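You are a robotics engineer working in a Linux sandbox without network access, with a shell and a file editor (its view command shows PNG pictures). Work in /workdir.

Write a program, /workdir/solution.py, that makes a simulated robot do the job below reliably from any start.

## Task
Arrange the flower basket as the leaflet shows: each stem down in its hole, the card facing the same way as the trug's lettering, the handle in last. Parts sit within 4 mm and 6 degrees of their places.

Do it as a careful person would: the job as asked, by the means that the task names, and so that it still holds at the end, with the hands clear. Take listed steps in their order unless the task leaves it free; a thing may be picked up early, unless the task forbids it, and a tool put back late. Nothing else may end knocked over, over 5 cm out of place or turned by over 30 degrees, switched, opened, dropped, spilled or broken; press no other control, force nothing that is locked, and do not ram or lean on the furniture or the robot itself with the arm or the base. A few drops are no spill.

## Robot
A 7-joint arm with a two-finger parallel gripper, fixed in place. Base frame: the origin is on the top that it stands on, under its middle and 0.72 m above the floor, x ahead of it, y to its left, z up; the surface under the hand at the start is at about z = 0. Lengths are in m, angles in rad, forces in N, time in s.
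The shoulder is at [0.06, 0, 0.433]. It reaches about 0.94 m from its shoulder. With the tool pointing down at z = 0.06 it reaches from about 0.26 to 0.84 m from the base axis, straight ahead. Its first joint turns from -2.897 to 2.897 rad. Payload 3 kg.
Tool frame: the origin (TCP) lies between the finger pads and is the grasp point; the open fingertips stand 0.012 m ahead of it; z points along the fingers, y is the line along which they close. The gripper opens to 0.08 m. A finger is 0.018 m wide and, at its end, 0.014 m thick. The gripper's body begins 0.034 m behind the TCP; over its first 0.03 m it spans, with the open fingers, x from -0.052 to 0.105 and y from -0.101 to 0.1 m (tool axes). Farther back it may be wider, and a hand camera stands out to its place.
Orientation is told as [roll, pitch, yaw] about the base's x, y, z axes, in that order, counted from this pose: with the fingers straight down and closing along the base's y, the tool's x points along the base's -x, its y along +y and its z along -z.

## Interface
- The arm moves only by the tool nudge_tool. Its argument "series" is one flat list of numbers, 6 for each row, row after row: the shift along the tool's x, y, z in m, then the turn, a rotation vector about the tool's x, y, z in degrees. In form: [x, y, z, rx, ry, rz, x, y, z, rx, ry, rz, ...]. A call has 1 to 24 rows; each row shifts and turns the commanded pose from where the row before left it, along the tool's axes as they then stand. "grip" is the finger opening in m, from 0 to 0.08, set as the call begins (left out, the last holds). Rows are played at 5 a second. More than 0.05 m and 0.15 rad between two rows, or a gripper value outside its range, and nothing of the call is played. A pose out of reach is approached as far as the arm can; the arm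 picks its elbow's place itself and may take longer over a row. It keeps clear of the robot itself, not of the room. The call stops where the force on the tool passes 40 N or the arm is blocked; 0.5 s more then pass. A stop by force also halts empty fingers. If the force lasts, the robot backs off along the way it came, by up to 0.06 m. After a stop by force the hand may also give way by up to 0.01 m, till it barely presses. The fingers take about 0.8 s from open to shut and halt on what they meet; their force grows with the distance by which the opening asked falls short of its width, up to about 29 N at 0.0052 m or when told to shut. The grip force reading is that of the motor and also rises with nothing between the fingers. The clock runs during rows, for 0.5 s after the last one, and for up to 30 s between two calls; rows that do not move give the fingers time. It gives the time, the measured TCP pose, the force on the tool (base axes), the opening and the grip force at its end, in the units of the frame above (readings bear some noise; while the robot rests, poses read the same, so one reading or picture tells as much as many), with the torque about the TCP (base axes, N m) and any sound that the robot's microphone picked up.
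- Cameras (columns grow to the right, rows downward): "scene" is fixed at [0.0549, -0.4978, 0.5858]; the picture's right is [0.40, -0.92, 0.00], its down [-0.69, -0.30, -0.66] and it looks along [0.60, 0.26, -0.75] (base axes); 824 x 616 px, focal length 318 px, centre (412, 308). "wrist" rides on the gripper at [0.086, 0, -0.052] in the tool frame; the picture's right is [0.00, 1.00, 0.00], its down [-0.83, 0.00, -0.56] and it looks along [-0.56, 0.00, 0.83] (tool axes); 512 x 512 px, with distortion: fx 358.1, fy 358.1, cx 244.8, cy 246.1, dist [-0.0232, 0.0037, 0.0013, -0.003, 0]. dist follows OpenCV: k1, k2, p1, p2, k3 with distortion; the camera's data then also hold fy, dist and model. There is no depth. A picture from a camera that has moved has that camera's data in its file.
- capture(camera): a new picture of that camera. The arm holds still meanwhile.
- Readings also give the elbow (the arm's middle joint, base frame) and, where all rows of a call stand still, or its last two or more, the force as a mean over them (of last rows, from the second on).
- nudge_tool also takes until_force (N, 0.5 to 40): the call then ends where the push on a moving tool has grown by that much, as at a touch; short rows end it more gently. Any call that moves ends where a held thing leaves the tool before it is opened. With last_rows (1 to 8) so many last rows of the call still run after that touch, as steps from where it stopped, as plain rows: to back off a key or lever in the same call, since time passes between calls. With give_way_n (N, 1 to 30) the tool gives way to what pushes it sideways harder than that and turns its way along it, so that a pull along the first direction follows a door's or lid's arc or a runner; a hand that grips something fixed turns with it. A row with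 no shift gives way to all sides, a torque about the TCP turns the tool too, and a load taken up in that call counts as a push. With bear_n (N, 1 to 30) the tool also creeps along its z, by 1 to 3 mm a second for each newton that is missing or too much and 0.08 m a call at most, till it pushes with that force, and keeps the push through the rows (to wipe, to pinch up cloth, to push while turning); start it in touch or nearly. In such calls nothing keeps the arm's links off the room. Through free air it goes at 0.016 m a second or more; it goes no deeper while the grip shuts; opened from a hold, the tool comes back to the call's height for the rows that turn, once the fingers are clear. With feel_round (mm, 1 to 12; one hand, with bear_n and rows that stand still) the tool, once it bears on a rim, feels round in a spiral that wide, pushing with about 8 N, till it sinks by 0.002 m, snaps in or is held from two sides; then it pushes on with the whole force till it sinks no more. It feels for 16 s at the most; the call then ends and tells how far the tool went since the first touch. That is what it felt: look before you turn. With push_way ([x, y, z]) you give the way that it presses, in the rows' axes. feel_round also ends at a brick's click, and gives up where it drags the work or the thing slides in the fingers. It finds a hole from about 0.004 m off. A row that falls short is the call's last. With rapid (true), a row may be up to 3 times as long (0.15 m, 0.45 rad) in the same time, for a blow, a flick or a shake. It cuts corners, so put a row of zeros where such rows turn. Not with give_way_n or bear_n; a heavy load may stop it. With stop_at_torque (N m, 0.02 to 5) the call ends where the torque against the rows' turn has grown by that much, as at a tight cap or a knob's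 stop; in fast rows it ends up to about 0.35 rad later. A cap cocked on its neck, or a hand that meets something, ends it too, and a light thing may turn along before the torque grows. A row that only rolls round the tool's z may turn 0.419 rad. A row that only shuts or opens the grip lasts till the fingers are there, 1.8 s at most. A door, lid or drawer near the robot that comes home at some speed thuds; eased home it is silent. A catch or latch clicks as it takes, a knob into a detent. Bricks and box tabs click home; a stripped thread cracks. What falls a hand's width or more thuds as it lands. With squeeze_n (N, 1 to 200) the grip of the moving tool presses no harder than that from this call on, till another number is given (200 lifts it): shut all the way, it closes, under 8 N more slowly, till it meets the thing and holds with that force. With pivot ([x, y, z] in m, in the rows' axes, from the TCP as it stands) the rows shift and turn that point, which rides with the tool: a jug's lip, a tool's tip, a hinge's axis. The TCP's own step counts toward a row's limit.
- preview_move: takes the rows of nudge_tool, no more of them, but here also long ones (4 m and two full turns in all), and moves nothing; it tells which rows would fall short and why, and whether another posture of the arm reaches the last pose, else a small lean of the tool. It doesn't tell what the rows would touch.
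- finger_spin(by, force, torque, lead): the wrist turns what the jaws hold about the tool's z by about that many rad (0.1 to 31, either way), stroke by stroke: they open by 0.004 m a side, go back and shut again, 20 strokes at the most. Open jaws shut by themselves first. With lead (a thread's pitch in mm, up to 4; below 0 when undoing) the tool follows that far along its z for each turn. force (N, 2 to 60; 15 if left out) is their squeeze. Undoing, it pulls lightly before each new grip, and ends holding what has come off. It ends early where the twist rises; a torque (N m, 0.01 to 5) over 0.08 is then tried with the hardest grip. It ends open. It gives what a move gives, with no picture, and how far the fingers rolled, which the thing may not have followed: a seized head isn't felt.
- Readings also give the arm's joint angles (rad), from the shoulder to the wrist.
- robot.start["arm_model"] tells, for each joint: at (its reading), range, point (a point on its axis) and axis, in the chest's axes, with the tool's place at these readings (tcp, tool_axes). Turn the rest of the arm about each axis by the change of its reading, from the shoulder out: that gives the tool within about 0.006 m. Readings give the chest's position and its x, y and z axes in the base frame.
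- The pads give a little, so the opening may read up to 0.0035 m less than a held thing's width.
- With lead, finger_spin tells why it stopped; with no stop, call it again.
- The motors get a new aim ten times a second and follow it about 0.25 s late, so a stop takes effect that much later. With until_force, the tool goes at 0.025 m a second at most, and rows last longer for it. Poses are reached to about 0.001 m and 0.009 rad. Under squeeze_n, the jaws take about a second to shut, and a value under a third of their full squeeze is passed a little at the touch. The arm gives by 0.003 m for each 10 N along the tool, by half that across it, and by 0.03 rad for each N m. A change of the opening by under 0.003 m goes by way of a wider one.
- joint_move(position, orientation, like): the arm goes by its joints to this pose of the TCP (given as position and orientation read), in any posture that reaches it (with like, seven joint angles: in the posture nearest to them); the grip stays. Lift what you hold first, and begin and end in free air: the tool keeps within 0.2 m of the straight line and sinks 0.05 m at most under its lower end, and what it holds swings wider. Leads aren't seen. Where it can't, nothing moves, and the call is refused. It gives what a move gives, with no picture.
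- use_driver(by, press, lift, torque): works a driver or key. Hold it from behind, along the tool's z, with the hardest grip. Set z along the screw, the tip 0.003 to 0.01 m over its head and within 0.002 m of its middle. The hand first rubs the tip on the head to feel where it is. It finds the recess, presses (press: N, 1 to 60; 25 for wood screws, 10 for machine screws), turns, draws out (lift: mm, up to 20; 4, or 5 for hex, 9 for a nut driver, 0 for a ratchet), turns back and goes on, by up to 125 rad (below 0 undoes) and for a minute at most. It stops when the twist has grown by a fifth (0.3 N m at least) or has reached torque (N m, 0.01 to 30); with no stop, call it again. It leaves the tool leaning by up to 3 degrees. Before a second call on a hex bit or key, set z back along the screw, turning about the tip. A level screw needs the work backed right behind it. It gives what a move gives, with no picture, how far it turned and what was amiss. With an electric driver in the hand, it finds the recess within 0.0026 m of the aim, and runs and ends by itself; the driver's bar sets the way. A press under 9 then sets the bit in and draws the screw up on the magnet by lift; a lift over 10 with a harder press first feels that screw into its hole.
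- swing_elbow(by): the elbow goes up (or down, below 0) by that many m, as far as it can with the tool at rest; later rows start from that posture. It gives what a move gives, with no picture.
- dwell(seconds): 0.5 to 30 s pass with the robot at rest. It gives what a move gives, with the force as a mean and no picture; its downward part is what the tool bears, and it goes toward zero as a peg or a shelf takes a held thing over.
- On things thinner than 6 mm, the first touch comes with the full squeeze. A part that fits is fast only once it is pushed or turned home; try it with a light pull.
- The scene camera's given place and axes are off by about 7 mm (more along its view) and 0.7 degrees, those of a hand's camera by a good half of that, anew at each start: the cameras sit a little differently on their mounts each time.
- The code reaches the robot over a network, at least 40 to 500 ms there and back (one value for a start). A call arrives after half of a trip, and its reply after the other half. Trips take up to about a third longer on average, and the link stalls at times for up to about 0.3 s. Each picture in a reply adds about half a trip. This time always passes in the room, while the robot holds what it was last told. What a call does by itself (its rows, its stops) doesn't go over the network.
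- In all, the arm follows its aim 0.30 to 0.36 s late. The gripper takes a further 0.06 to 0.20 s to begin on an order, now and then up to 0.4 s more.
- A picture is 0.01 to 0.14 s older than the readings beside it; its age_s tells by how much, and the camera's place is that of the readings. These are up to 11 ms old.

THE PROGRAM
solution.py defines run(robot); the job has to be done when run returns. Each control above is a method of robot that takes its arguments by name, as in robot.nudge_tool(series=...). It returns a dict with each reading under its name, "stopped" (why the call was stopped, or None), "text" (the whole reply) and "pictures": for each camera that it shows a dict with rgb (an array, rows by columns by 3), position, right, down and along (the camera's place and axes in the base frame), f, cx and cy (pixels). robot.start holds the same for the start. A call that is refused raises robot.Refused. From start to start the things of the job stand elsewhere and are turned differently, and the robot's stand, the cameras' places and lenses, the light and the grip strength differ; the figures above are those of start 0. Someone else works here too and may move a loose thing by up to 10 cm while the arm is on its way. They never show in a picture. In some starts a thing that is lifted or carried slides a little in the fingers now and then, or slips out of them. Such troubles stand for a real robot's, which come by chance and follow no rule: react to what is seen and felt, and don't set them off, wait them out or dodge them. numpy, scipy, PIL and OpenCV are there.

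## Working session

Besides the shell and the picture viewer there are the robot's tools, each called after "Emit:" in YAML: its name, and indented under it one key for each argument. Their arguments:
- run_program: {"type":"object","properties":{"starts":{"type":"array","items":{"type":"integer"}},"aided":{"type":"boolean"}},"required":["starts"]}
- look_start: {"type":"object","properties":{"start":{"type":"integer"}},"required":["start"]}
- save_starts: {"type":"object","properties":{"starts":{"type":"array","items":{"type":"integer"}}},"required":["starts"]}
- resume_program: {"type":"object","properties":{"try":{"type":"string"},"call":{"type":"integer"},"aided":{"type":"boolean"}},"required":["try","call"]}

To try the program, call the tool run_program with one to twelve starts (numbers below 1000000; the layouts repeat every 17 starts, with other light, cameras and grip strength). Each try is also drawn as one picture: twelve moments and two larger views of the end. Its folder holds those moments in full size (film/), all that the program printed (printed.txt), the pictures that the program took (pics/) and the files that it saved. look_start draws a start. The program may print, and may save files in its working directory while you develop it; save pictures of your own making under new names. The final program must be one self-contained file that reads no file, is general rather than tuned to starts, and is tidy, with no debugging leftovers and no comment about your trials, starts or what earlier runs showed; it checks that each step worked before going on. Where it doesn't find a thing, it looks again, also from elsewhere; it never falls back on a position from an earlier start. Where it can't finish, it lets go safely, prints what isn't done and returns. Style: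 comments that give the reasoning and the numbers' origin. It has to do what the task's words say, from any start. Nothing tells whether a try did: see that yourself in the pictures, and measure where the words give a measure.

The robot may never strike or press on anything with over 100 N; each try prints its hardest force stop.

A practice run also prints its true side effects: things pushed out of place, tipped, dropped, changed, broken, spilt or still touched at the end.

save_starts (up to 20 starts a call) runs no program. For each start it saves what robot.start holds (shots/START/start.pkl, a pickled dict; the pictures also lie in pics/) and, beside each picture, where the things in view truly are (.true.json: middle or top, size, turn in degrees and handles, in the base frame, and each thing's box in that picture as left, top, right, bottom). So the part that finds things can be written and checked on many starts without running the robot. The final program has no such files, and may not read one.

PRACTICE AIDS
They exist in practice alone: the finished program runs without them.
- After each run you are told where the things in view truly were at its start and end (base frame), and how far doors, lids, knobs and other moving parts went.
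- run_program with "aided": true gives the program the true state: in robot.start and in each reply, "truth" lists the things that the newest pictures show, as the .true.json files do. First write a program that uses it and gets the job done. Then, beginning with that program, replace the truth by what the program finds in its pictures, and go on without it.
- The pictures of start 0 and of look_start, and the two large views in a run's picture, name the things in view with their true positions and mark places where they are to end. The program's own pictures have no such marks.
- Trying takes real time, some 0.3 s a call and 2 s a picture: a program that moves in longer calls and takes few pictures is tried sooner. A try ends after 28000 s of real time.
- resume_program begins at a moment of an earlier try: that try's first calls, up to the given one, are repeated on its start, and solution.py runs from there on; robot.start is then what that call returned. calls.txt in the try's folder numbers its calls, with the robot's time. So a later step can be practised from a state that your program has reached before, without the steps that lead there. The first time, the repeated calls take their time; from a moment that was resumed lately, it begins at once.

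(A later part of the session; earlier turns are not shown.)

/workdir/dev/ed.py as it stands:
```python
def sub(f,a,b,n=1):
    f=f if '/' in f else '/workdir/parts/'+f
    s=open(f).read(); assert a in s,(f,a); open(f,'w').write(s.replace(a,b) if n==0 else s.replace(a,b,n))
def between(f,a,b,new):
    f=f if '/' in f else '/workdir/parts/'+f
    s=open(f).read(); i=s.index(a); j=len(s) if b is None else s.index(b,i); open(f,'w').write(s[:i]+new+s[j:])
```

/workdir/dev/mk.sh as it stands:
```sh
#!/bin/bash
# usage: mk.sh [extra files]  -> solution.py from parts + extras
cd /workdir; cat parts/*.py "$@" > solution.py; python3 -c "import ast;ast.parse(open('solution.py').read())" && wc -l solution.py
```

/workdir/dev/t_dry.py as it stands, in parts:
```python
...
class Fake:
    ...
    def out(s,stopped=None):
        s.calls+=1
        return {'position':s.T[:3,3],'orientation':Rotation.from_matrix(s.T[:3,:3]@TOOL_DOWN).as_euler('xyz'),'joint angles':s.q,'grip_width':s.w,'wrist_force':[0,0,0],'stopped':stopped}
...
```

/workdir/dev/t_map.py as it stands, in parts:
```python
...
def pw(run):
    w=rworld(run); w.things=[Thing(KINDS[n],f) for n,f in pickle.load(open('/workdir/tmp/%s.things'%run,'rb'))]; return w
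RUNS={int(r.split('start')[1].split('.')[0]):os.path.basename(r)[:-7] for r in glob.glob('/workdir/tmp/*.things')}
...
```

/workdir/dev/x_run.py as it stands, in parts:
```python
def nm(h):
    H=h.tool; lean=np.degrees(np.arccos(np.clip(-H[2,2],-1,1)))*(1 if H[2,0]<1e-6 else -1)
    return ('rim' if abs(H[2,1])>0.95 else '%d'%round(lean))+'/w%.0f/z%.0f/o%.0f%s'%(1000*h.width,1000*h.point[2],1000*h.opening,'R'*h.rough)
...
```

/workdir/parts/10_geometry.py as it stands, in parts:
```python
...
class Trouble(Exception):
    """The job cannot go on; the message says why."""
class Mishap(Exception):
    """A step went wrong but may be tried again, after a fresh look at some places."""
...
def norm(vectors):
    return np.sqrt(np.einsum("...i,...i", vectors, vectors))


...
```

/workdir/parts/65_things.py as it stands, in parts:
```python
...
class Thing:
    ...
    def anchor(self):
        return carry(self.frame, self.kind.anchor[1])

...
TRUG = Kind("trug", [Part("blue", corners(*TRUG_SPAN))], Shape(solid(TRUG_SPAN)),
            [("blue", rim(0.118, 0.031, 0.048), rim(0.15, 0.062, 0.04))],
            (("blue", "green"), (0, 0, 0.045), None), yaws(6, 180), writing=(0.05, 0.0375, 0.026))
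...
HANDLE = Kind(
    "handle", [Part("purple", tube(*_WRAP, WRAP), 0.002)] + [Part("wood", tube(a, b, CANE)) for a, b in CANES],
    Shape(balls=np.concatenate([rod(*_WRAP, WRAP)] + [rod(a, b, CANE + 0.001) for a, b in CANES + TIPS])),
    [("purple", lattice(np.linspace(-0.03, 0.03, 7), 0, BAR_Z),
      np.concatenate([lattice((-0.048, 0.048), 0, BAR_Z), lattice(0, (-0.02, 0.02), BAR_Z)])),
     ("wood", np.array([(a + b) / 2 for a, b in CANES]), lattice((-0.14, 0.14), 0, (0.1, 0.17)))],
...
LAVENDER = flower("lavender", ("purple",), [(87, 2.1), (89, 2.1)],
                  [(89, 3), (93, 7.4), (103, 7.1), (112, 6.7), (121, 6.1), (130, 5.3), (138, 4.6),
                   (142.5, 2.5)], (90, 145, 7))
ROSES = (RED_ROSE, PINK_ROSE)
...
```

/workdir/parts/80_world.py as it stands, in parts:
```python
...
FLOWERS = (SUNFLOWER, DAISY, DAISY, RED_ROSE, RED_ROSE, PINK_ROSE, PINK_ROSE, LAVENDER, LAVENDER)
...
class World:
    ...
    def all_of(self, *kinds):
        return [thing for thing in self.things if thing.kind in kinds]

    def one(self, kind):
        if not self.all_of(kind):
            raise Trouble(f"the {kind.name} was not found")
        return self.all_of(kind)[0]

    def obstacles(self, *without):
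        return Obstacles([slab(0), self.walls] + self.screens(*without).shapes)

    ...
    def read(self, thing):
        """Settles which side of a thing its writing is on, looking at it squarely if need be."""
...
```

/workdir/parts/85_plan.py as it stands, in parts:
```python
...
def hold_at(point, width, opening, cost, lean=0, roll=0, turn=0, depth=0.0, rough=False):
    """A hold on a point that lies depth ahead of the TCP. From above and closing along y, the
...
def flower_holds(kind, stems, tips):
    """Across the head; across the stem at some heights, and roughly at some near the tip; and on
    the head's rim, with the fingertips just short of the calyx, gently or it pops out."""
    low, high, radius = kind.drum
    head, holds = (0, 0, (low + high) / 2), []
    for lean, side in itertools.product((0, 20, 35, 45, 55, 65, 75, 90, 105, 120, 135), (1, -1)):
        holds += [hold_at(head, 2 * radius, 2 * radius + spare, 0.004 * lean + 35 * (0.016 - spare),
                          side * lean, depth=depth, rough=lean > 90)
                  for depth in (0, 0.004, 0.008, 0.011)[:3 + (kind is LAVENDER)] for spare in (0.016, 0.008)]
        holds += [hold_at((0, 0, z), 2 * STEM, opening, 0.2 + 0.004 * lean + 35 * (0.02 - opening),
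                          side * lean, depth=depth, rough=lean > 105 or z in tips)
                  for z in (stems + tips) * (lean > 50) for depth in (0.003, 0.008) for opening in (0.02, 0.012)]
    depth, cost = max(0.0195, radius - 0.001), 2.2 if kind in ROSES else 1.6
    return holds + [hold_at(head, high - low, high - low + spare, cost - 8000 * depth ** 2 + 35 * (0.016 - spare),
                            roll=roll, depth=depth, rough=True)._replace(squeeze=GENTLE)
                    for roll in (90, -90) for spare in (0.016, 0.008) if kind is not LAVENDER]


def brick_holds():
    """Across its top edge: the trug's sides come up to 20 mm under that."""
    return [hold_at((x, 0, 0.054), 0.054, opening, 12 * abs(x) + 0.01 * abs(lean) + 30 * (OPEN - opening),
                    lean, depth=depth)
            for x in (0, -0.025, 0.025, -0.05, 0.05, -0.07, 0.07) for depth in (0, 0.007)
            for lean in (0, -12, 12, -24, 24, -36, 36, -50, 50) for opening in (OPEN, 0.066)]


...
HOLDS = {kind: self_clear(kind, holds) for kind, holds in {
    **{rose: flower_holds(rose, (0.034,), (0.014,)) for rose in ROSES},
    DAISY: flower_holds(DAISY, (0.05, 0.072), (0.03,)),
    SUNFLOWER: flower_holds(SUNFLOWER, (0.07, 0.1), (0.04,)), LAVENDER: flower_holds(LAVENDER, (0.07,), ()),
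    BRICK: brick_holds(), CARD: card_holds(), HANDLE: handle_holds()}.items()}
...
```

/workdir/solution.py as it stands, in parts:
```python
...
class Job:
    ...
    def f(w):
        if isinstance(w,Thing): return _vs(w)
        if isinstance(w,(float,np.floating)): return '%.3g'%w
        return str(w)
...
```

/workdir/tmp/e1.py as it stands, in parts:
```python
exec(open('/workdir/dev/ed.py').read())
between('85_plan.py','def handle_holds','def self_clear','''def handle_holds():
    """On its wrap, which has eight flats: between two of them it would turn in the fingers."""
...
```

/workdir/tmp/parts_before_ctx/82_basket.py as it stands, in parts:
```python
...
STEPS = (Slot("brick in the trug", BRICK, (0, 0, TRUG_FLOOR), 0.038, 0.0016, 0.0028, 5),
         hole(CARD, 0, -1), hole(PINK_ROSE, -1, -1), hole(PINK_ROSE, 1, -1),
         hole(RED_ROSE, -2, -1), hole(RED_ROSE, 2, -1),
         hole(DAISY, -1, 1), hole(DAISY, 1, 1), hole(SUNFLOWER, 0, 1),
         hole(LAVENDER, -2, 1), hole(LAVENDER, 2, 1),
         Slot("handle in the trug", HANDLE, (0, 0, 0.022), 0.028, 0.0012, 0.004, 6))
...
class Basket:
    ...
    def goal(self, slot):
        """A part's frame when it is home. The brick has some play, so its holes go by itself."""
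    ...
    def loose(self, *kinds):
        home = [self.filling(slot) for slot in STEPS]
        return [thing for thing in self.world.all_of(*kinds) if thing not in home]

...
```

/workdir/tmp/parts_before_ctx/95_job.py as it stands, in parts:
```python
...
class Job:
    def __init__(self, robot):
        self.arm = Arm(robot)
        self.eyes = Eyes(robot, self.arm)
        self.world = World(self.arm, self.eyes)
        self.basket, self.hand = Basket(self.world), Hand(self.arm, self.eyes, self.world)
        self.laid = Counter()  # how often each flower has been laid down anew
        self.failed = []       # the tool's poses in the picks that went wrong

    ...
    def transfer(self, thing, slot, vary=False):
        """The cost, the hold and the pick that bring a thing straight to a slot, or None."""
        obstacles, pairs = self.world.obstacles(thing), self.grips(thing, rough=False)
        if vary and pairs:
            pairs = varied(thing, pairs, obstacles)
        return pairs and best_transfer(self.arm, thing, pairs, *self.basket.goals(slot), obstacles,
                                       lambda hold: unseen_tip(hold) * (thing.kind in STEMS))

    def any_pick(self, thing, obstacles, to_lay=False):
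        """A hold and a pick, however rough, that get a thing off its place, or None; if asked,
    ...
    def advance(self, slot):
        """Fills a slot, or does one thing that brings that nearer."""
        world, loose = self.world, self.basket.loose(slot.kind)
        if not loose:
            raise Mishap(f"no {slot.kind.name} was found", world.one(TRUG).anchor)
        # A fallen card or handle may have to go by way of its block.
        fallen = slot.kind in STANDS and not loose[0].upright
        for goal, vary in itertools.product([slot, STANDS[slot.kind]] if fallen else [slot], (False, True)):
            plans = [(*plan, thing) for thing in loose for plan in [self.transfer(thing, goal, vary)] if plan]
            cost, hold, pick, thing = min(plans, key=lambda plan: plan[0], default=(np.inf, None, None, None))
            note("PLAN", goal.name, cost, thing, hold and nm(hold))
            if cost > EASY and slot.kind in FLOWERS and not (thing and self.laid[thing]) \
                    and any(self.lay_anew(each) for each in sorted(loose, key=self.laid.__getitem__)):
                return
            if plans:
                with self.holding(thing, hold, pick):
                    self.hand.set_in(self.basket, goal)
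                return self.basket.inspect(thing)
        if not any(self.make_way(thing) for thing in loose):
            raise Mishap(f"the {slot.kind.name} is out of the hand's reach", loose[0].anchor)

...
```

```bash
cd /workdir; cat > tmp/e2.py <<'EOF'
exec(open('/workdir/dev/ed.py').read())
between('85_plan.py','    depth, cost = max(0.0195','def brick_holds','''    low, cost = (low - 0.008, 2.2) if kind in ROSES else (low, 1.6)  # on so small a head they meet the calyx
    return holds + [hold_at((0, 0, (low + high) / 2), high - low, high - low + spare,
                            cost - 8000 * radius ** 2 + 35 * (0.016 - spare),
                            roll=roll, depth=radius, rough=True)._replace(squeeze=GENTLE)
                    for roll in (90, -90) for spare in (0.016, 0.008) if kind is not LAVENDER]


''')
sub('85_plan.py',"the head's rim, with the fingertips just short of the calyx, gently or it pops out.","the head's rim with the last 12 mm of the fingers, gently or it pops out.")
sub('95_job.py','''        if not loose:
            raise Mishap(f"no {slot.kind.name} was found", world.one(TRUG).anchor)
''','''        if not loose:
            self.lost[slot] += 1
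            if self.lost[slot] > 2:
                raise Trouble(f"no {slot.kind.name} can be found")
            raise Mishap(f"no {slot.kind.name} was found", world.one(TRUG).anchor)
''')
sub('95_job.py','''        self.failed = [] ''','''        self.lost = Counter()  # how often the part for each slot has had to be searched for
        self.failed = [] ''')
EOF
python3 tmp/e2.py; cat dev/t_map.py | head -30; cat > dev/t_handle.py <<'EOF'
import sys; sys.argv[0]='x'
exec(open('/workdir/dev/t_dry.py').read())
print({k.name:sum(abs(h.tool[2,1])>0.95 for h in HOLDS[k]) for k in FLOWERS})
for k in sys.argv[1:]:
    w=pw(RUNS[int(k)]); R=Fake(int(k)); T0=time.process_time(); job=Job(R); job.world.things=w.things; job.world.walls=w.walls; job.world.unseen=0.08
    if int(k) in (4,7):
        c={4:(0.538,0.081),7:(0.247,0.537)}[int(k)]; th=min(job.world.all_of(*ROSES),key=lambda t:norm(t.anchor[:2]-c)); f=job.any_pick(th,job.world.obstacles(th),True); print('  rose',f and (nm(f[0]),f[1].cost))
    for s in STEPS[:-1]: job.basket.loose(s.kind)[0].frame=job.basket.goal(s)
    p=job.transfer(job.world.one(HANDLE),STEPS[-1])
    print(k,p and (round(p[0],2),nm(p[1]),p[1].tool[:3,2].round(2)),flush=True)
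EOF
export OMP_NUM_THREADS=1; dev/mk.sh; (python3 -W ignore dev/t_handle.py 0 1 2 3 4 5 6 7 8 > tmp/h1.txt 2>&1 & python3 -W ignore dev/t_handle.py 9 10 11 12 13 14 15 16 > tmp/h2.txt 2>&1; wait); cat tmp/h1.txt tmp/h2.txt
```

```text
exec(open('/workdir/dev/lib.py').read())
def topmap(w,size=640,c=None,r=0.55):
    im=np.full((size,size,3),40,np.uint8)
    pts=np.concatenate([t.points for t in w.things]+[np.zeros((1,3))]); c=(pts.min(0)+pts.max(0))/2 if c is None else c
    px=lambda P:np.round(np.stack([size/2-(P[...,1]-c[1])*size/2/r,size/2-(P[...,0]-c[0])*size/2/r],-1)).astype(np.int32)
    def bx(f,h,col,fill=False):
        P=cv2.convexHull(px(carry(f,corners(-h,h))))
        cv2.fillConvexPoly(im,P,col) if fill else cv2.polylines(im,[P],True,col,1)
    for f,h in w.walls.boxes: bx(f,h,(70,70,70) if h[2]>0.6 else (50,60,80),True)
    for f,h in STAND.boxes: bx(f,h,(200,200,200))
    for t in w.things:
        col=PAL.get(t.kind.marks[0][0],(255,255,255)); s=t.shape()
        for f,h in s.boxes: bx(f,h,col)
        for b in s.balls: cv2.circle(im,tuple(map(int,px(b[:3]))),max(1,int(b[3]*size/2/r)),col,-1)
    T=w.one(TRUG).frame; cv2.line(im,*[tuple(map(int,p)) for p in px(carry(T,[(-0.05,-0.04,0),(0.05,-0.04,0)]))],(0,255,255),2)
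    return im
def pw(run):
    w=rworld(run); w.things=[Thing(KINDS[n],f) for n,f in pickle.load(open('/workdir/tmp/%s.things'%run,'rb'))]; return w
RUNS={int(r.split('start')[1].split('.')[0]):os.path.basename(r)[:-7] for r in glob.glob('/workdir/tmp/*.things')}
if __name__=='__main__' and 'map' in sys.argv[0]:
    ims=[]
    for k in sys.argv[1:]:
        im=topmap(pw(RUNS[int(k)]),600); cv2.putText(im,k,(5,20),0,0.7,(255,255,255)); ims.append(im)
    cv2.imwrite('/workdir/tmp/a.png',np.vstack([np.hstack(ims[i:i+3]) for i in range(0,len(ims),3)]))
2760 solution.py
{'sunflower': np.int64(4), 'daisy': np.int64(4), 'red rose': np.int64(4), 'pink rose': np.int64(4), 'lavender': np.int64(0)}
0 (np.float64(0.03), '0/w14/z195/o40', array([ 0.,  0., -1.]))
1 (np.float64(1.16), '15/w14/z195/o40', array([ 0.26,  0.  , -0.97]))
2 (np.float64(0.53), '45/w14/z195/o40', array([ 0.  , -0.71, -0.71]))
3 (np.float64(0.22), '45/w14/z195/o40', array([ 0.  , -0.71, -0.71]))
  rose ('rim/w26/z59/o42R', np.float64(2.263542520937855))
4 (np.float64(0.05), '0/w14/z195/o40', array([ 0.,  0., -1.]))
5 (np.float64(0.53), '45/w14/z195/o40', array([ 0.  ,  0.71, -0.71]))
6 (np.float64(0.28), '45/w14/z195/o40', array([ 0.  ,  0.71, -0.71]))
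  rose ('rim/w26/z59/o42R', np.float64(2.2787506465669902))
7 (np.float64(0.37), '-30/w14/z195/o40', array([-0.5 ,  0.  , -0.87]))
8 (np.float64(0.31), '-15/w14/z195/o40', array([-0.26,  0.  , -0.97]))
{'sunflower': np.int64(4), 'daisy': np.int64(4), 'red rose': np.int64(4), 'pink rose': np.int64(4), 'lavender': np.int64(0)}
9 (np.float64(0.71), '-30/w14/z195/o40', array([-0.5 ,  0.  , -0.87]))
10 (np.float64(0.24), '15/w14/z195/o40', array([ 0.26,  0.  , -0.97]))
11 (np.float64(0.36), '-15/w14/z195/o40', array([-0.26,  0.  , -0.97]))
12 (np.float64(0.24), '45/w14/z195/o40', array([ 0.  , -0.71, -0.71]))
13 (np.float64(0.95), '-15/w14/z195/o40', array([-0.26,  0.  , -0.97]))
Traceback (most recent call last):
  File "/workdir/dev/t_handle.py", line 5, in <module>
    w=pw(RUNS[int(k)]); R=Fake(int(k)); T0=time.process_time(); job=Job(R); job.world.things=w.things; job.world.walls=w.walls; job.world.unseen=0.08
         ~~~~^^^^^^^^
KeyError: 14
```

```bash
cd /workdir; dev/mk.sh dev/x_log.py dev/x_run.py
```

```text
2834 solution.py
```

Emit:
run_program:
  starts: [36,37,38,39,40,41,42,43,44,48,49,50]
  aided: true

```text
start 36: the program ran to its end; ended at 360 s after 139 calls; force stops 0; side effects: none; picture: runs/017_start36/film.png
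truly, at the start (base frame, m): blue wooden trug middle [0.33, 0.143, 0.025], turned -87.0 degrees; green foam brick middle [0.263, -0.148, 0.037], turned -94.0 degrees; red chenille rose middle [0.431, 0.48, 0.015], turned 149.0 degrees; red chenille rose middle [0.43, 0.172, 0.015], turned -49.0 degrees; pink chenille rose middle [0.315, 0.683, 0.036], turned 37.0 degrees; pink chenille rose middle [0.437, 0.382, 0.015], turned -174.0 degrees; white chenille daisy middle [0.283, 0.648, 0.011], turned 178.0 degrees; white chenille daisy middle [0.193, 0.16, 0.012], turned 171.0 degrees; chenille lavender sprig middle [0.379, 0.499, 0.081], turned -92.0 degrees; chenille lavender sprig middle [0.374, 0.398, 0.081], turned -92.0 degrees; chenille sunflower middle [0.398, 0.566, 0.019], turned 123.0 degrees; greeting card pick middle [0.341, -0.154, 0.045], turned -94.0 degrees; cane handle middle [0.388, -0.157, 0.109], turned -94.0 degrees; basket leaflet middle [0.568, 0.26, 0.133], turned -90.0 degrees
truly, at the end (base frame, m): blue wooden trug middle [0.33, 0.143, 0.025], turned -87.0 degrees; green foam brick middle [0.329, 0.144, 0.041], turned 93.0 degrees; red chenille rose middle [0.431, 0.48, 0.015], turned 149.0 degrees; red chenille rose middle [0.43, 0.172, 0.015], turned -49.0 degrees; pink chenille rose middle [0.315, 0.683, 0.036], turned 37.0 degrees; pink chenille rose middle [0.437, 0.382, 0.015], turned -174.0 degrees; white chenille daisy middle [0.283, 0.648, 0.011], turned 178.0 degrees; white chenille daisy middle [0.192, 0.158, 0.011], turned 172.0 degrees; chenille lavender sprig middle [0.379, 0.499, 0.081], turned -92.0 degrees; chenille lavender sprig middle [0.374, 0.398, 0.081], turned -92.0 degrees; chenille sunflower middle [0.398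, 0.566, 0.019], turned 123.0 degrees; greeting card pick middle [0.203, 0.236, 0.003], turned -84.0 degrees; cane handle middle [0.388, -0.158, 0.109], turned -94.0 degrees; flower board middle [0.302, 0.45, 0.017], turned -92.0 degrees; basket leaflet middle [0.568, 0.26, 0.133], turned -90.0 degrees
Trying again: there is no room to set the card down as it is held.
Trying again: there is no room to set the card down as it is held.
Trying again: there is no room to set the card down as it is held.
Trying again: there is no room to set the card down as it is held.
Trying again: there is no room to set the card down as it is held.
Trying again: there is no room to set the card down as it is held.
Trying again: there is no room to set the card down as it is held.
Trying again: there is no room to set the card down as it is held.
Trying again: there is no room to set the card down as it is held.
Trying again: there is no room to set the card down as it is held.
EXC Trouble('a step failed too often')
undone 11 cpu 152 calls 139

start 37: the program ran to its end; ended at 520 s after 129 calls; force stops 0; side effects: none; picture: runs/017_start37/film.png
truly, at the start (base frame, m): blue wooden trug middle [0.225, 0.383, 0.025], turned 1.0 degrees; green foam brick middle [0.281, -0.062, 0.037], turned 115.0 degrees; red chenille rose middle [0.254, 0.49, 0.015], turned 53.0 degrees; red chenille rose middle [0.14, 0.818, 0.015], turned 175.0 degrees; pink chenille rose middle [0.394, 0.478, 0.015], turned 128.0 degrees; pink chenille rose middle [0.194, 0.712, 0.023], turned 66.0 degrees; white chenille daisy middle [0.168, 0.474, 0.012], turned -136.0 degrees; white chenille daisy middle [0.175, 0.292, 0.017], turned 15.0 degrees; chenille lavender sprig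 middle [0.388, 0.707, 0.081], turned -91.0 degrees; chenille lavender sprig middle [0.384, 0.606, 0.081], turned -91.0 degrees; chenille sunflower middle [0.205, 0.574, 0.019], turned -24.0 degrees; greeting card pick middle [0.329, 0.019, 0.045], turned -71.0 degrees; cane handle middle [0.373, 0.034, 0.109], turned -71.0 degrees; basket leaflet middle [0.556, 0.41, 0.133], turned -87.0 degrees
truly, at the end (base frame, m): blue wooden trug middle [0.225, 0.383, 0.025], turned 1.0 degrees; green foam brick middle [0.281, -0.062, 0.037], turned 115.0 degrees; red chenille rose middle [0.254, 0.49, 0.015], turned 53.0 degrees; red chenille rose middle [0.14, 0.818, 0.015], turned 175.0 degrees; pink chenille rose middle [0.394, 0.478, 0.015], turned 128.0 degrees; pink chenille rose middle [0.194, 0.712, 0.023], turned 66.0 degrees; white chenille daisy middle [0.168, 0.474, 0.012], turned -136.0 degrees; white chenille daisy middle [0.175, 0.292, 0.017], turned 15.0 degrees; chenille lavender sprig middle [0.388, 0.707, 0.081], turned -91.0 degrees; chenille lavender sprig middle [0.384, 0.606, 0.081], turned -91.0 degrees; chenille sunflower middle [0.205, 0.574, 0.019], turned -24.0 degrees; greeting card pick middle [0.329, 0.019, 0.045], turned -71.0 degrees; cane handle middle [0.373, 0.034, 0.109], turned -71.0 degrees; handle board middle [0.307, 0.011, 0.018], turned -71.0 degrees
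Trying again: the brick is out of the hand's reach.
Trying again: the brick is out of the hand's reach.
Trying again: the brick is out of the hand's reach.
Trying again: the brick is out of the hand's reach.
Trying again: the brick is out of the hand's reach.
Trying again: the brick is out of the hand's reach.
Trying again: the brick is out of the hand's reach.
Trying again: the brick is out of the hand's reach.
Trying again: the brick is out of the hand's reach.
Trying again: the brick is out of the hand's reach.
EXC Trouble('a step failed too often')
undone 12 cpu 962 calls 129

start 38: the program ran to its end; ended at 1574 s after 707 calls; force stops 0; side effects: none; picture: runs/017_start38/film.png
truly, at the start (base frame, m): blue wooden trug middle [0.554, -0.09, 0.025], turned -54.0 degrees; green foam brick middle [0.703, -0.426, 0.037], turned -29.0 degrees; red chenille rose middle [0.308, -0.069, 0.015], turned -68.0 degrees; red chenille rose middle [0.47, 0.124, 0.015], turned 155.0 degrees; pink chenille rose middle [0.222, -0.002, 0.01], turned 55.0 degrees; pink chenille rose middle [0.538, 0.081, 0.015], turned -144.0 degrees; white chenille daisy middle [0.327, 0.086, 0.02], turned -125.0 degrees; white chenille daisy middle [0.376, 0.254, 0.012], turned -172.0 degrees; chenille lavender sprig middle [0.337, 0.204, 0.081], turned -45.0 degrees; chenille lavender sprig middle [0.408, 0.132, 0.081], turned -45.0 degrees; chenille sunflower middle [0.372, -0.167, 0.015], turned 102.0 degrees; greeting card pick middle [0.74, -0.357, 0.045], turned -29.0 degrees; cane handle middle [0.763, -0.316, 0.109], turned -29.0 degrees; basket leaflet middle [0.642, 0.161, 0.133], turned -45.0 degrees; flower board middle [0.32, 0.115, 0.017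], turned -45.0 degrees
truly, at the end (base frame, m): blue wooden trug middle [0.554, -0.089, 0.025], turned -54.0 degrees; green foam brick middle [0.555, -0.088, 0.041], turned -54.0 degrees; red chenille rose middle [0.495, -0.034, 0.078], turned 73.0 degrees; red chenille rose middle [0.589, -0.164, 0.078], turned 60.0 degrees; pink chenille rose middle [0.564, -0.13, 0.078], turned 45.0 degrees; pink chenille rose middle [0.517, -0.065, 0.078], turned 30.0 degrees; chenille lavender sprig middle [0.337, 0.204, 0.081], turned -45.0 degrees; chenille lavender sprig middle [0.408, 0.132, 0.081], turned -45.0 degrees; chenille sunflower middle [0.372, -0.167, 0.015], turned 102.0 degrees; greeting card pick middle [0.533, -0.104, 0.073], turned -52.0 degrees; cane handle middle [0.763, -0.316, 0.109], turned -29.0 degrees
Trying again: the daisy slipped out.
Trying again: no card was found.
Trying again: no card was found.
EXC Trouble('no card can be found')
undone 7 cpu 280 calls 707

start 39: the simulator could not run this start; take another

start 40: the program ran to its end; ended at 695 s after 349 calls; force stops 0; side effects: none; picture: runs/017_start40/film.png
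truly, at the start (base frame, m): blue wooden trug middle [0.388, -0.034, 0.025], turned -139.0 degrees; green foam brick middle [0.462, -0.111, 0.029], turned 54.0 degrees; red chenille rose middle [0.484, 0.255, 0.015], turned -25.0 degrees; red chenille rose middle [0.542, 0.317, 0.015], turned -85.0 degrees; pink chenille rose middle [0.458, 0.155, 0.023], turned 53.0 degrees; pink chenille rose middle [0.341, 0.057, 0.015], turned 45.0 degrees; white chenille daisy middle [0.713, 0.35, 0.012], turned -122.0 degrees; white chenille daisy middle [0.758, 0.288, 0.016], turned 103.0 degrees; chenille lavender sprig middle [0.727, 0.152, 0.081], turned -137.0 degrees; chenille lavender sprig middle [0.651, 0.085, 0.081], turned -137.0 degrees; chenille sunflower middle [0.556, 0.029, 0.015], turned 86.0 degrees; greeting card pick middle [0.121, -0.236, 0.045], turned -136.0 degrees; cane handle middle [0.154, -0.27, 0.109], turned -136.0 degrees; flower board middle [0.639, 0.173, 0.017], turned -137.0 degrees
truly, at the end (base frame, m): blue wooden trug middle [0.388, -0.034, 0.025], turned -139.0 degrees; green foam brick middle [0.387, -0.035, 0.041], turned -139.0 degrees; red chenille rose middle [0.484, 0.255, 0.015], turned -25.0 degrees; red chenille rose middle [0.542, 0.317, 0.015], turned -85.0 degrees; pink chenille rose middle [0.458, 0.155, 0.023], turned 53.0 degrees; pink chenille rose middle [0.341, 0.057, 0.015], turned 45.0 degrees; white chenille daisy middle [0.713, 0.35, 0.012], turned -122.0 degrees; white chenille daisy middle [0.758, 0.288, 0.016], turned 103.0 degrees; chenille lavender sprig middle [0.651, 0.085, 0.081], turned -137.0 degrees; chenille sunflower middle [0.556, 0.029, 0.015], turned 86.0 degrees; greeting card pick middle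 [0.121, -0.236, 0.045], turned -136.0 degrees; cane handle middle [0.154, -0.27, 0.109], turned -136.0 degrees; folded lilac baby t-shirt middle [0.761, 0.595, 0.03], turned -134.0 degrees; folded lilac baby t-shirt middle [0.767, 0.596, 0.01], turned -136.0 degrees; flower board middle [0.639, 0.173, 0.017], turned -137.0 degrees; blue tray middle [0.946, 0.411, 0.018], turned -135.0 degrees
Trying again: no card was found.
Trying again: no card was found.
EXC Trouble('no card can be found')
undone 11 cpu 144 calls 349

start 41: the program ran to its end; ended at 1397 s after 204 calls; force stops 0; side effects: none; picture: runs/017_start41/film.png
truly, at the start (base frame, m): blue wooden trug middle [0.392, 0.15, 0.025], turned 78.0 degrees; green foam brick middle [0.271, -0.216, 0.037], turned 65.0 degrees; red chenille rose middle [0.247, 0.536, 0.023], turned -1.0 degrees; red chenille rose middle [0.163, 0.524, 0.015], turned 40.0 degrees; pink chenille rose middle [0.212, 0.339, 0.015], turned 49.0 degrees; pink chenille rose middle [0.183, 0.134, 0.015], turned -42.0 degrees; white chenille daisy middle [0.195, 0.414, 0.011], turned -51.0 degrees; white chenille daisy middle [0.264, 0.193, 0.012], turned -30.0 degrees; chenille lavender sprig middle [0.408, 0.535, 0.081], turned -86.0 degrees; chenille lavender sprig middle [0.413, 0.434, 0.081], turned -86.0 degrees; chenille sunflower middle [0.292, 0.442, 0.036], turned -54.0 degrees; greeting card pick middle [0.352, -0.18, 0.045], turned -104.0 degrees; cane handle middle [0.398, -0.191, 0.109], turned -104.0 degrees; basket leaflet middle [0.568, 0.26, 0.133], turned -90.0 degrees
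truly, at the end (base frame, m): blue wooden trug middle [0.392, 0.15, 0.025], turned 78.0 degrees; green foam brick middle [0.392, 0.151, 0.041], turned 78.0 degrees; red chenille rose middle [0.247, 0.536, 0.023], turned -1.0 degrees; red chenille rose middle [0.163, 0.524, 0.015], turned 40.0 degrees; pink chenille rose middle [0.212, 0.339, 0.015], turned 49.0 degrees; pink chenille rose middle [0.183, 0.134, 0.015], turned -42.0 degrees; white chenille daisy middle [0.195, 0.414, 0.011], turned -51.0 degrees; white chenille daisy middle [0.264, 0.193, 0.012], turned -30.0 degrees; chenille lavender sprig middle [0.408, 0.535, 0.081], turned -86.0 degrees; chenille lavender sprig middle [0.413, 0.434, 0.081], turned -86.0 degrees; chenille sunflower middle [0.292, 0.442, 0.036], turned -54.0 degrees; greeting card pick middle [0.629, -0.174, 0.004], turned 136.0 degrees; cane handle middle [0.392, -0.188, 0.109], turned -103.0 degrees; handle board middle [0.328, -0.173, 0.018], turned -103.0 degrees
Trying again: the card did not go into its place.
Trying again: the card did not go into its place.
Trying again: the card did not go into its place.
Trying again: the card did not go into its place.
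Trying again: the card did not go into its place.
Trying again: the card did not go into its place.
Trying again: the card did not go into its place.
Trying again: the card did not go into its place.
Trying again: the card did not go into its place.
Trying again: the card did not go into its place.
EXC Trouble('a step failed too often')
undone 11 cpu 1261 calls 204

start 42: the program ran to its end; ended at 1254 s after 553 calls; force stops 0; side effects: none; picture: runs/017_start42/film.png
truly, at the start (base frame, m): blue wooden trug middle [0.355, 0.256, 0.025], turned -83.0 degrees; green foam brick middle [0.349, -0.098, 0.037], turned 92.0 degrees; red chenille rose middle [0.148, 0.636, 0.015], turned -1.0 degrees; red chenille rose middle [0.36, 0.73, 0.015], turned 119.0 degrees; pink chenille rose middle [0.214, 0.717, 0.015], turned -128.0 degrees; pink chenille rose middle [0.201, 0.388, 0.015], turned 102.0 degrees; white chenille daisy middle [0.35, 0.583, 0.06], turned 6.0 degrees; white chenille daisy middle [0.225, 0.314, 0.012], turned 160.0 degrees; chenille lavender sprig middle [0.384, 0.607, 0.08], turned -90.0 degrees; chenille lavender sprig middle [0.381, 0.505, 0.081], turned -90.0 degrees; chenille sunflower middle [0.417, 0.436, 0.03], turned -90.0 degrees; greeting card pick middle [0.425, -0.085, 0.045], turned -102.0 degrees; cane handle middle [0.471, -0.095, 0.109], turned -102.0 degrees; basket leaflet middle [0.573, 0.35, 0.133], turned -91.0 degrees; flower board middle [0.308, 0.555, 0.017], turned -90.0 degrees
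truly, at the end (base frame, m): blue wooden trug middle [0.355, 0.256, 0.025], turned -83.0 degrees; green foam brick middle [0.356, 0.258, 0.041], turned 97.0 degrees; red chenille rose middle [0.332, 0.334, 0.078], turned 46.0 degrees; red chenille rose middle [0.35, 0.176, 0.078], turned -105.0 degrees; pink chenille rose middle [0.345, 0.215, 0.078], turned -27.0 degrees; pink chenille rose middle [0.337, 0.295, 0.078], turned -77.0 degrees; white chenille daisy middle [0.369, 0.297, 0.096], turned -128.0 degrees; white chenille daisy middle [0.377, 0.222, 0.096], turned -45.0 degrees; chenille lavender sprig middle [0.363, 0.336, 0.114], turned 161.0 degrees; chenille lavender sprig middle [0.382, 0.178, 0.114], turned -17.0 degrees; chenille sunflower middle [0.369, 0.26, 0.113], turned -1.0 degrees; greeting card pick middle [0.339, 0.254, 0.079], turned -83.0 degrees; cane handle middle [0.355, 0.256, 0.123], turned -83.0 degrees; flower board middle [0.308, 0.555, 0.017], turned -90.0 degrees; basket leaflet middle [0.573, 0.35, 0.133], turned -91.0 degrees
Trying again: the pink rose is no longer where it was.
undone 0 cpu 238 calls 553

start 43: the program ran to its end; ended at 391 s after 119 calls; force stops 0; side effects: none; picture: runs/017_start43/film.png
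truly, at the start (base frame, m): blue wooden trug middle [0.373, 0.046, 0.025], turned -132.0 degrees; green foam brick middle [0.139, -0.245, 0.037], turned 33.0 degrees; red chenille rose middle [0.576, 0.115, 0.023], turned -169.0 degrees; red chenille rose middle [0.33, 0.238, 0.015], turned 178.0 degrees; pink chenille rose middle [0.769, 0.32, 0.023], turned -112.0 degrees; pink chenille rose middle [0.508, 0.268, 0.044], turned 39.0 degrees; white chenille daisy middle [0.781, 0.179, 0.012], turned 34.0 degrees; white chenille daisy middle [0.523, 0.389, 0.016], turned -135.0 degrees; chenille lavender sprig middle [0.699, 0.252, 0.081], turned -134.0 degrees; chenille lavender sprig middle [0.628, 0.181, 0.081], turned -134.0 degrees; chenille sunflower middle [0.345, 0.309, 0.015], turned 125.0 degrees; greeting card pick middle [0.214, -0.275, 0.045], turned -147.0 degrees; cane handle middle [0.239, -0.315, 0.109], turned -147.0 degrees; basket leaflet middle [0.612, -0.114, 0.133], turned -135.0 degrees; handle board middle [0.201, -0.256, 0.018], turned -147.0 degrees
truly, at the end (base frame, m): blue wooden trug middle [0.373, 0.046, 0.025], turned -132.0 degrees; green foam brick middle [0.13, -0.218, 0.037], turned 33.0 degrees; red chenille rose middle [0.576, 0.115, 0.023], turned -169.0 degrees; red chenille rose middle [0.33, 0.238, 0.015], turned 178.0 degrees; pink chenille rose middle [0.769, 0.32, 0.023], turned -112.0 degrees; pink chenille rose middle [0.508, 0.268, 0.044], turned 39.0 degrees; white chenille daisy middle [0.781, 0.179, 0.012], turned 34.0 degrees; white chenille daisy middle [0.523, 0.389, 0.016], turned -135.0 degrees; chenille lavender sprig middle [0.699, 0.252, 0.081], turned -134.0 degrees; chenille lavender sprig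 middle [0.628, 0.181, 0.081], turned -134.0 degrees; chenille sunflower middle [0.345, 0.309, 0.015], turned 125.0 degrees; greeting card pick middle [0.214, -0.275, 0.045], turned -147.0 degrees; cane handle middle [0.239, -0.315, 0.109], turned -147.0 degrees; handle board middle [0.201, -0.256, 0.018], turned -147.0 degrees
Trying again: the brick is out of the hand's reach.
Trying again: the brick did not go into its place.
Trying again: there is no room to set the brick down as it is held.
Trying again: there is no room to set the brick down as it is held.
Trying again: there is no room to set the brick down as it is held.
Trying again: there is no room to set the brick down as it is held.
Trying again: there is no room to set the brick down as it is held.
Trying again: there is no room to set the brick down as it is held.
Trying again: there is no room to set the brick down as it is held.
Trying again: there is no room to set the brick down as it is held.
EXC Trouble('a step failed too often')
undone 12 cpu 311 calls 119

start 44: the program ran to its end; ended at 61 s after 27 calls; force stops 0; side effects: none; picture: runs/017_start44/film.png
truly, at the start (base frame, m): blue wooden trug middle [0.502, 0.269, 0.025], turned -103.0 degrees; green foam brick middle [0.778, 0.284, 0.037], turned -12.0 degrees; red chenille rose middle [0.285, 0.424, 0.023], turned -1.0 degrees; red chenille rose middle [0.264, 0.371, 0.023], turned 27.0 degrees; pink chenille rose middle [0.386, 0.177, 0.015], turned 99.0 degrees; pink chenille rose middle [0.335, 0.389, 0.015], turned -146.0 degrees; white chenille daisy middle [0.267, 0.183, 0.012], turned 119.0 degrees; white chenille daisy middle [0.025, 0.27, 0.016], turned -86.0 degrees; chenille lavender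 sprig middle [0.094, 0.383, 0.081], turned 0.0 degrees; chenille lavender sprig middle [0.195, 0.382, 0.081], turned 0.0 degrees; chenille sunflower middle [-0.026, 0.339, 0.019], turned -151.0 degrees; cane handle middle [0.766, 0.422, 0.109], turned 13.0 degrees
truly, at the end (base frame, m): blue wooden trug middle [0.502, 0.269, 0.025], turned -103.0 degrees; green foam brick middle [0.778, 0.284, 0.037], turned -12.0 degrees; red chenille rose middle [0.285, 0.424, 0.023], turned -1.0 degrees; red chenille rose middle [0.264, 0.371, 0.023], turned 27.0 degrees; pink chenille rose middle [0.386, 0.177, 0.015], turned 99.0 degrees; pink chenille rose middle [0.335, 0.389, 0.015], turned -146.0 degrees; white chenille daisy middle [0.267, 0.183, 0.012], turned 119.0 degrees; white chenille daisy middle [0.025, 0.27, 0.016], turned -86.0 degrees; chenille lavender sprig middle [0.094, 0.383, 0.081], turned 0.0 degrees; chenille lavender sprig middle [0.195, 0.382, 0.081], turned 0.0 degrees; chenille sunflower middle [-0.026, 0.339, 0.019], turned -151.0 degrees; cane handle middle [0.766, 0.422, 0.109], turned 13.0 degrees
EXC Trouble('the trug, the boards and the leaflet were not all found')
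undone 12 cpu 39 calls 27

start 48: the program ran to its end; ended at 1374 s after 589 calls; force stops 0; side effects: none; picture: runs/017_start48/film.png
truly, at the start (base frame, m): blue wooden trug middle [0.362, -0.019, 0.025], turned 138.0 degrees; green foam brick middle [0.21, -0.259, 0.037], turned -139.0 degrees; red chenille rose middle [0.592, 0.044, 0.023], turned -107.0 degrees; red chenille rose middle [0.691, 0.358, 0.015], turned 173.0 degrees; pink chenille rose middle [0.764, 0.268, 0.01], turned 15.0 degrees; pink chenille rose middle [0.537, -0.018, 0.015], turned -28.0 degrees; white chenille daisy middle [0.432, 0.098, 0.012], turned -148.0 degrees; white chenille daisy middle [0.766, 0.143, 0.016], turned -2.0 degrees; chenille lavender sprig middle [0.697, 0.149, 0.081], turned -136.0 degrees; chenille lavender sprig middle [0.623, 0.08, 0.081], turned -136.0 degrees; chenille sunflower middle [0.614, 0.161, 0.079], turned -136.0 degrees; greeting card pick middle [0.261, -0.317, 0.045], turned -139.0 degrees; cane handle middle [0.292, -0.353, 0.109], turned -139.0 degrees; handle board middle [0.246, -0.3, 0.018], turned -139.0 degrees; basket leaflet middle [0.645, -0.152, 0.133], turned -136.0 degrees
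truly, at the end (base frame, m): blue wooden trug middle [0.362, -0.019, 0.025], turned 138.0 degrees; green foam brick middle [0.361, -0.02, 0.041], turned -42.0 degrees; red chenille rose middle [0.312, 0.045, 0.078], turned 90.0 degrees; red chenille rose middle [0.432, -0.062, 0.078], turned -101.0 degrees; pink chenille rose middle [0.342, 0.018, 0.078], turned -150.0 degrees; pink chenille rose middle [0.4, -0.034, 0.078], turned -120.0 degrees; white chenille daisy middle [0.38, -0.061, 0.096], turned -112.0 degrees; white chenille daisy middle [0.321, -0.007, 0.096], turned -60.0 degrees; chenille lavender sprig middle [0.288, 0.02, 0.114], turned -62.0 degrees; chenille lavender sprig middle [0.412, -0.087, 0.114], turned -172.0 degrees; chenille sunflower middle [0.353, -0.033, 0.113], turned -23.0 degrees; greeting card pick middle [0.373, -0.006, 0.079], turned 136.0 degrees; cane handle middle [0.36, -0.021, 0.123], turned -42.0 degrees; handle board middle [0.246, -0.301, 0.018], turned -139.0 degrees; basket leaflet middle [0.645, -0.152, 0.133], turned -136.0 degrees
Trying again: the red rose slipped out.
undone 0 cpu 273 calls 589

start 49: the program ran to its end; ended at 786 s after 244 calls; force stops 0; side effects: none; picture: runs/017_start49/film.png
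truly, at the start (base frame, m): blue wooden trug middle [0.308, 0.36, 0.025], turned -90.0 degrees; green foam brick middle [0.27, 0.028, 0.037], turned 105.0 degrees; red chenille rose middle [0.171, 0.515, 0.015], turned 95.0 degrees; red chenille rose middle [0.218, 0.721, 0.028], turned 9.0 degrees; pink chenille rose middle [0.38, 0.424, 0.015], turned -19.0 degrees; pink chenille rose middle [0.471, 0.703, 0.01], turned -11.0 degrees; white chenille daisy middle [0.158, 0.621, 0.011], turned 29.0 degrees; white chenille daisy middle [0.235, 0.219, 0.012], turned 179.0 degrees; chenille lavender sprig middle [0.383, 0.706, 0.081], turned -90.0 degrees; chenille lavender sprig middle [0.382, 0.605, 0.081], turned -90.0 degrees; chenille sunflower middle [0.268, 0.749, 0.019], turned -172.0 degrees; greeting card pick middle [0.385, 0.042, 0.045], turned -82.0 degrees; cane handle middle [0.432, 0.049, 0.109], turned -82.0 degrees; basket leaflet middle [0.542, 0.434, 0.133], turned -92.0 degrees; flower board middle [0.308, 0.655, 0.017], turned -90.0 degrees
truly, at the end (base frame, m): blue wooden trug middle [0.308, 0.36, 0.025], turned -90.0 degrees; green foam brick middle [0.307, 0.36, 0.041], turned 90.0 degrees; red chenille rose middle [0.171, 0.515, 0.015], turned 95.0 degrees; red chenille rose middle [0.218, 0.721, 0.028], turned 9.0 degrees; pink chenille rose middle [0.408, 0.272, 0.009], turned -33.0 degrees; pink chenille rose middle [0.471, 0.703, 0.01], turned -11.0 degrees; white chenille daisy middle [0.158, 0.621, 0.011], turned 29.0 degrees; white chenille daisy middle [0.235, 0.219, 0.012], turned 179.0 degrees; chenille lavender sprig middle [0.383, 0.706, 0.081], turned -90.0 degrees; chenille lavender sprig middle [0.382, 0.605, 0.081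], turned -90.0 degrees; chenille sunflower middle [0.268, 0.749, 0.019], turned -172.0 degrees; greeting card pick middle [0.289, 0.36, 0.079], turned -91.0 degrees; cane handle middle [0.433, 0.049, 0.109], turned -82.0 degrees; flower board middle [0.308, 0.655, 0.017], turned -90.0 degrees; basket leaflet middle [0.542, 0.434, 0.133], turned -92.0 degrees
Trying again: the fingers did not get the pink rose.
Trying again: the pink rose slipped out.
Trying again: the pink rose is out of the hand's reach.
Trying again: the pink rose is out of the hand's reach.
Trying again: the pink rose is out of the hand's reach.
Trying again: the pink rose is out of the hand's reach.
Trying again: the pink rose is out of the hand's reach.
Trying again: the pink rose is out of the hand's reach.
Trying again: the pink rose is out of the hand's reach.
Trying again: the pink rose is out of the hand's reach.
Trying again: the pink rose is out of the hand's reach.
EXC Trouble('a step failed too often')
undone 10 cpu 428 calls 244

start 50: the program ran to its end; ended at 1332 s after 605 calls; force stops 0; side effects: none; picture: runs/017_start50/film.png
truly, at the start (base frame, m): blue wooden trug middle [0.316, 0.357, 0.025], turned -89.0 degrees; green foam brick middle [0.307, 0.049, 0.037], turned 68.0 degrees; red chenille rose middle [0.471, 0.74, 0.015], turned -42.0 degrees; red chenille rose middle [0.158, 0.795, 0.015], turned 42.0 degrees; pink chenille rose middle [0.219, 0.506, 0.023], turned 177.0 degrees; pink chenille rose middle [0.246, 0.249, 0.015], turned 131.0 degrees; white chenille daisy middle [0.28, 0.561, 0.02], turned -6.0 degrees; white chenille daisy middle [0.418, 0.454, 0.012], turned 0.0 degrees; chenille lavender sprig middle [0.383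, 0.706, 0.081], turned -90.0 degrees; chenille lavender sprig middle [0.381, 0.605, 0.081], turned -90.0 degrees; chenille sunflower middle [0.1, 0.561, 0.015], turned 168.0 degrees; greeting card pick middle [0.372, 0.006, 0.045], turned -105.0 degrees; cane handle middle [0.417, -0.006, 0.109], turned -105.0 degrees
truly, at the end (base frame, m): blue wooden trug middle [0.316, 0.357, 0.025], turned -89.0 degrees; green foam brick middle [0.317, 0.358, 0.041], turned -89.0 degrees; red chenille rose middle [0.302, 0.279, 0.078], turned -105.0 degrees; red chenille rose middle [0.299, 0.436, 0.078], turned -45.0 degrees; pink chenille rose middle [0.303, 0.317, 0.078], turned -150.0 degrees; pink chenille rose middle [0.3, 0.399, 0.078], turned -30.0 degrees; white chenille daisy middle [0.333, 0.396, 0.096], turned -33.0 degrees; white chenille daisy middle [0.333, 0.32, 0.096], turned -30.0 degrees; chenille lavender sprig middle [0.334, 0.438, 0.114], turned 90.0 degrees; chenille lavender sprig middle [0.335, 0.276, 0.114], turned 0.0 degrees; chenille sunflower middle [0.33, 0.358, 0.113], turned -41.0 degrees; greeting card pick middle [0.299, 0.357, 0.079], turned -90.0 degrees; cane handle middle [0.316, 0.357, 0.123], turned -89.0 degrees; flower board middle [0.308, 0.655, 0.017], turned -90.0 degrees; basket leaflet middle [0.559, 0.474, 0.133], turned -90.0 degrees
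Trying again: the daisy did not come free.
Trying again: the daisy slipped out.
undone 0 cpu 276 calls 605
```

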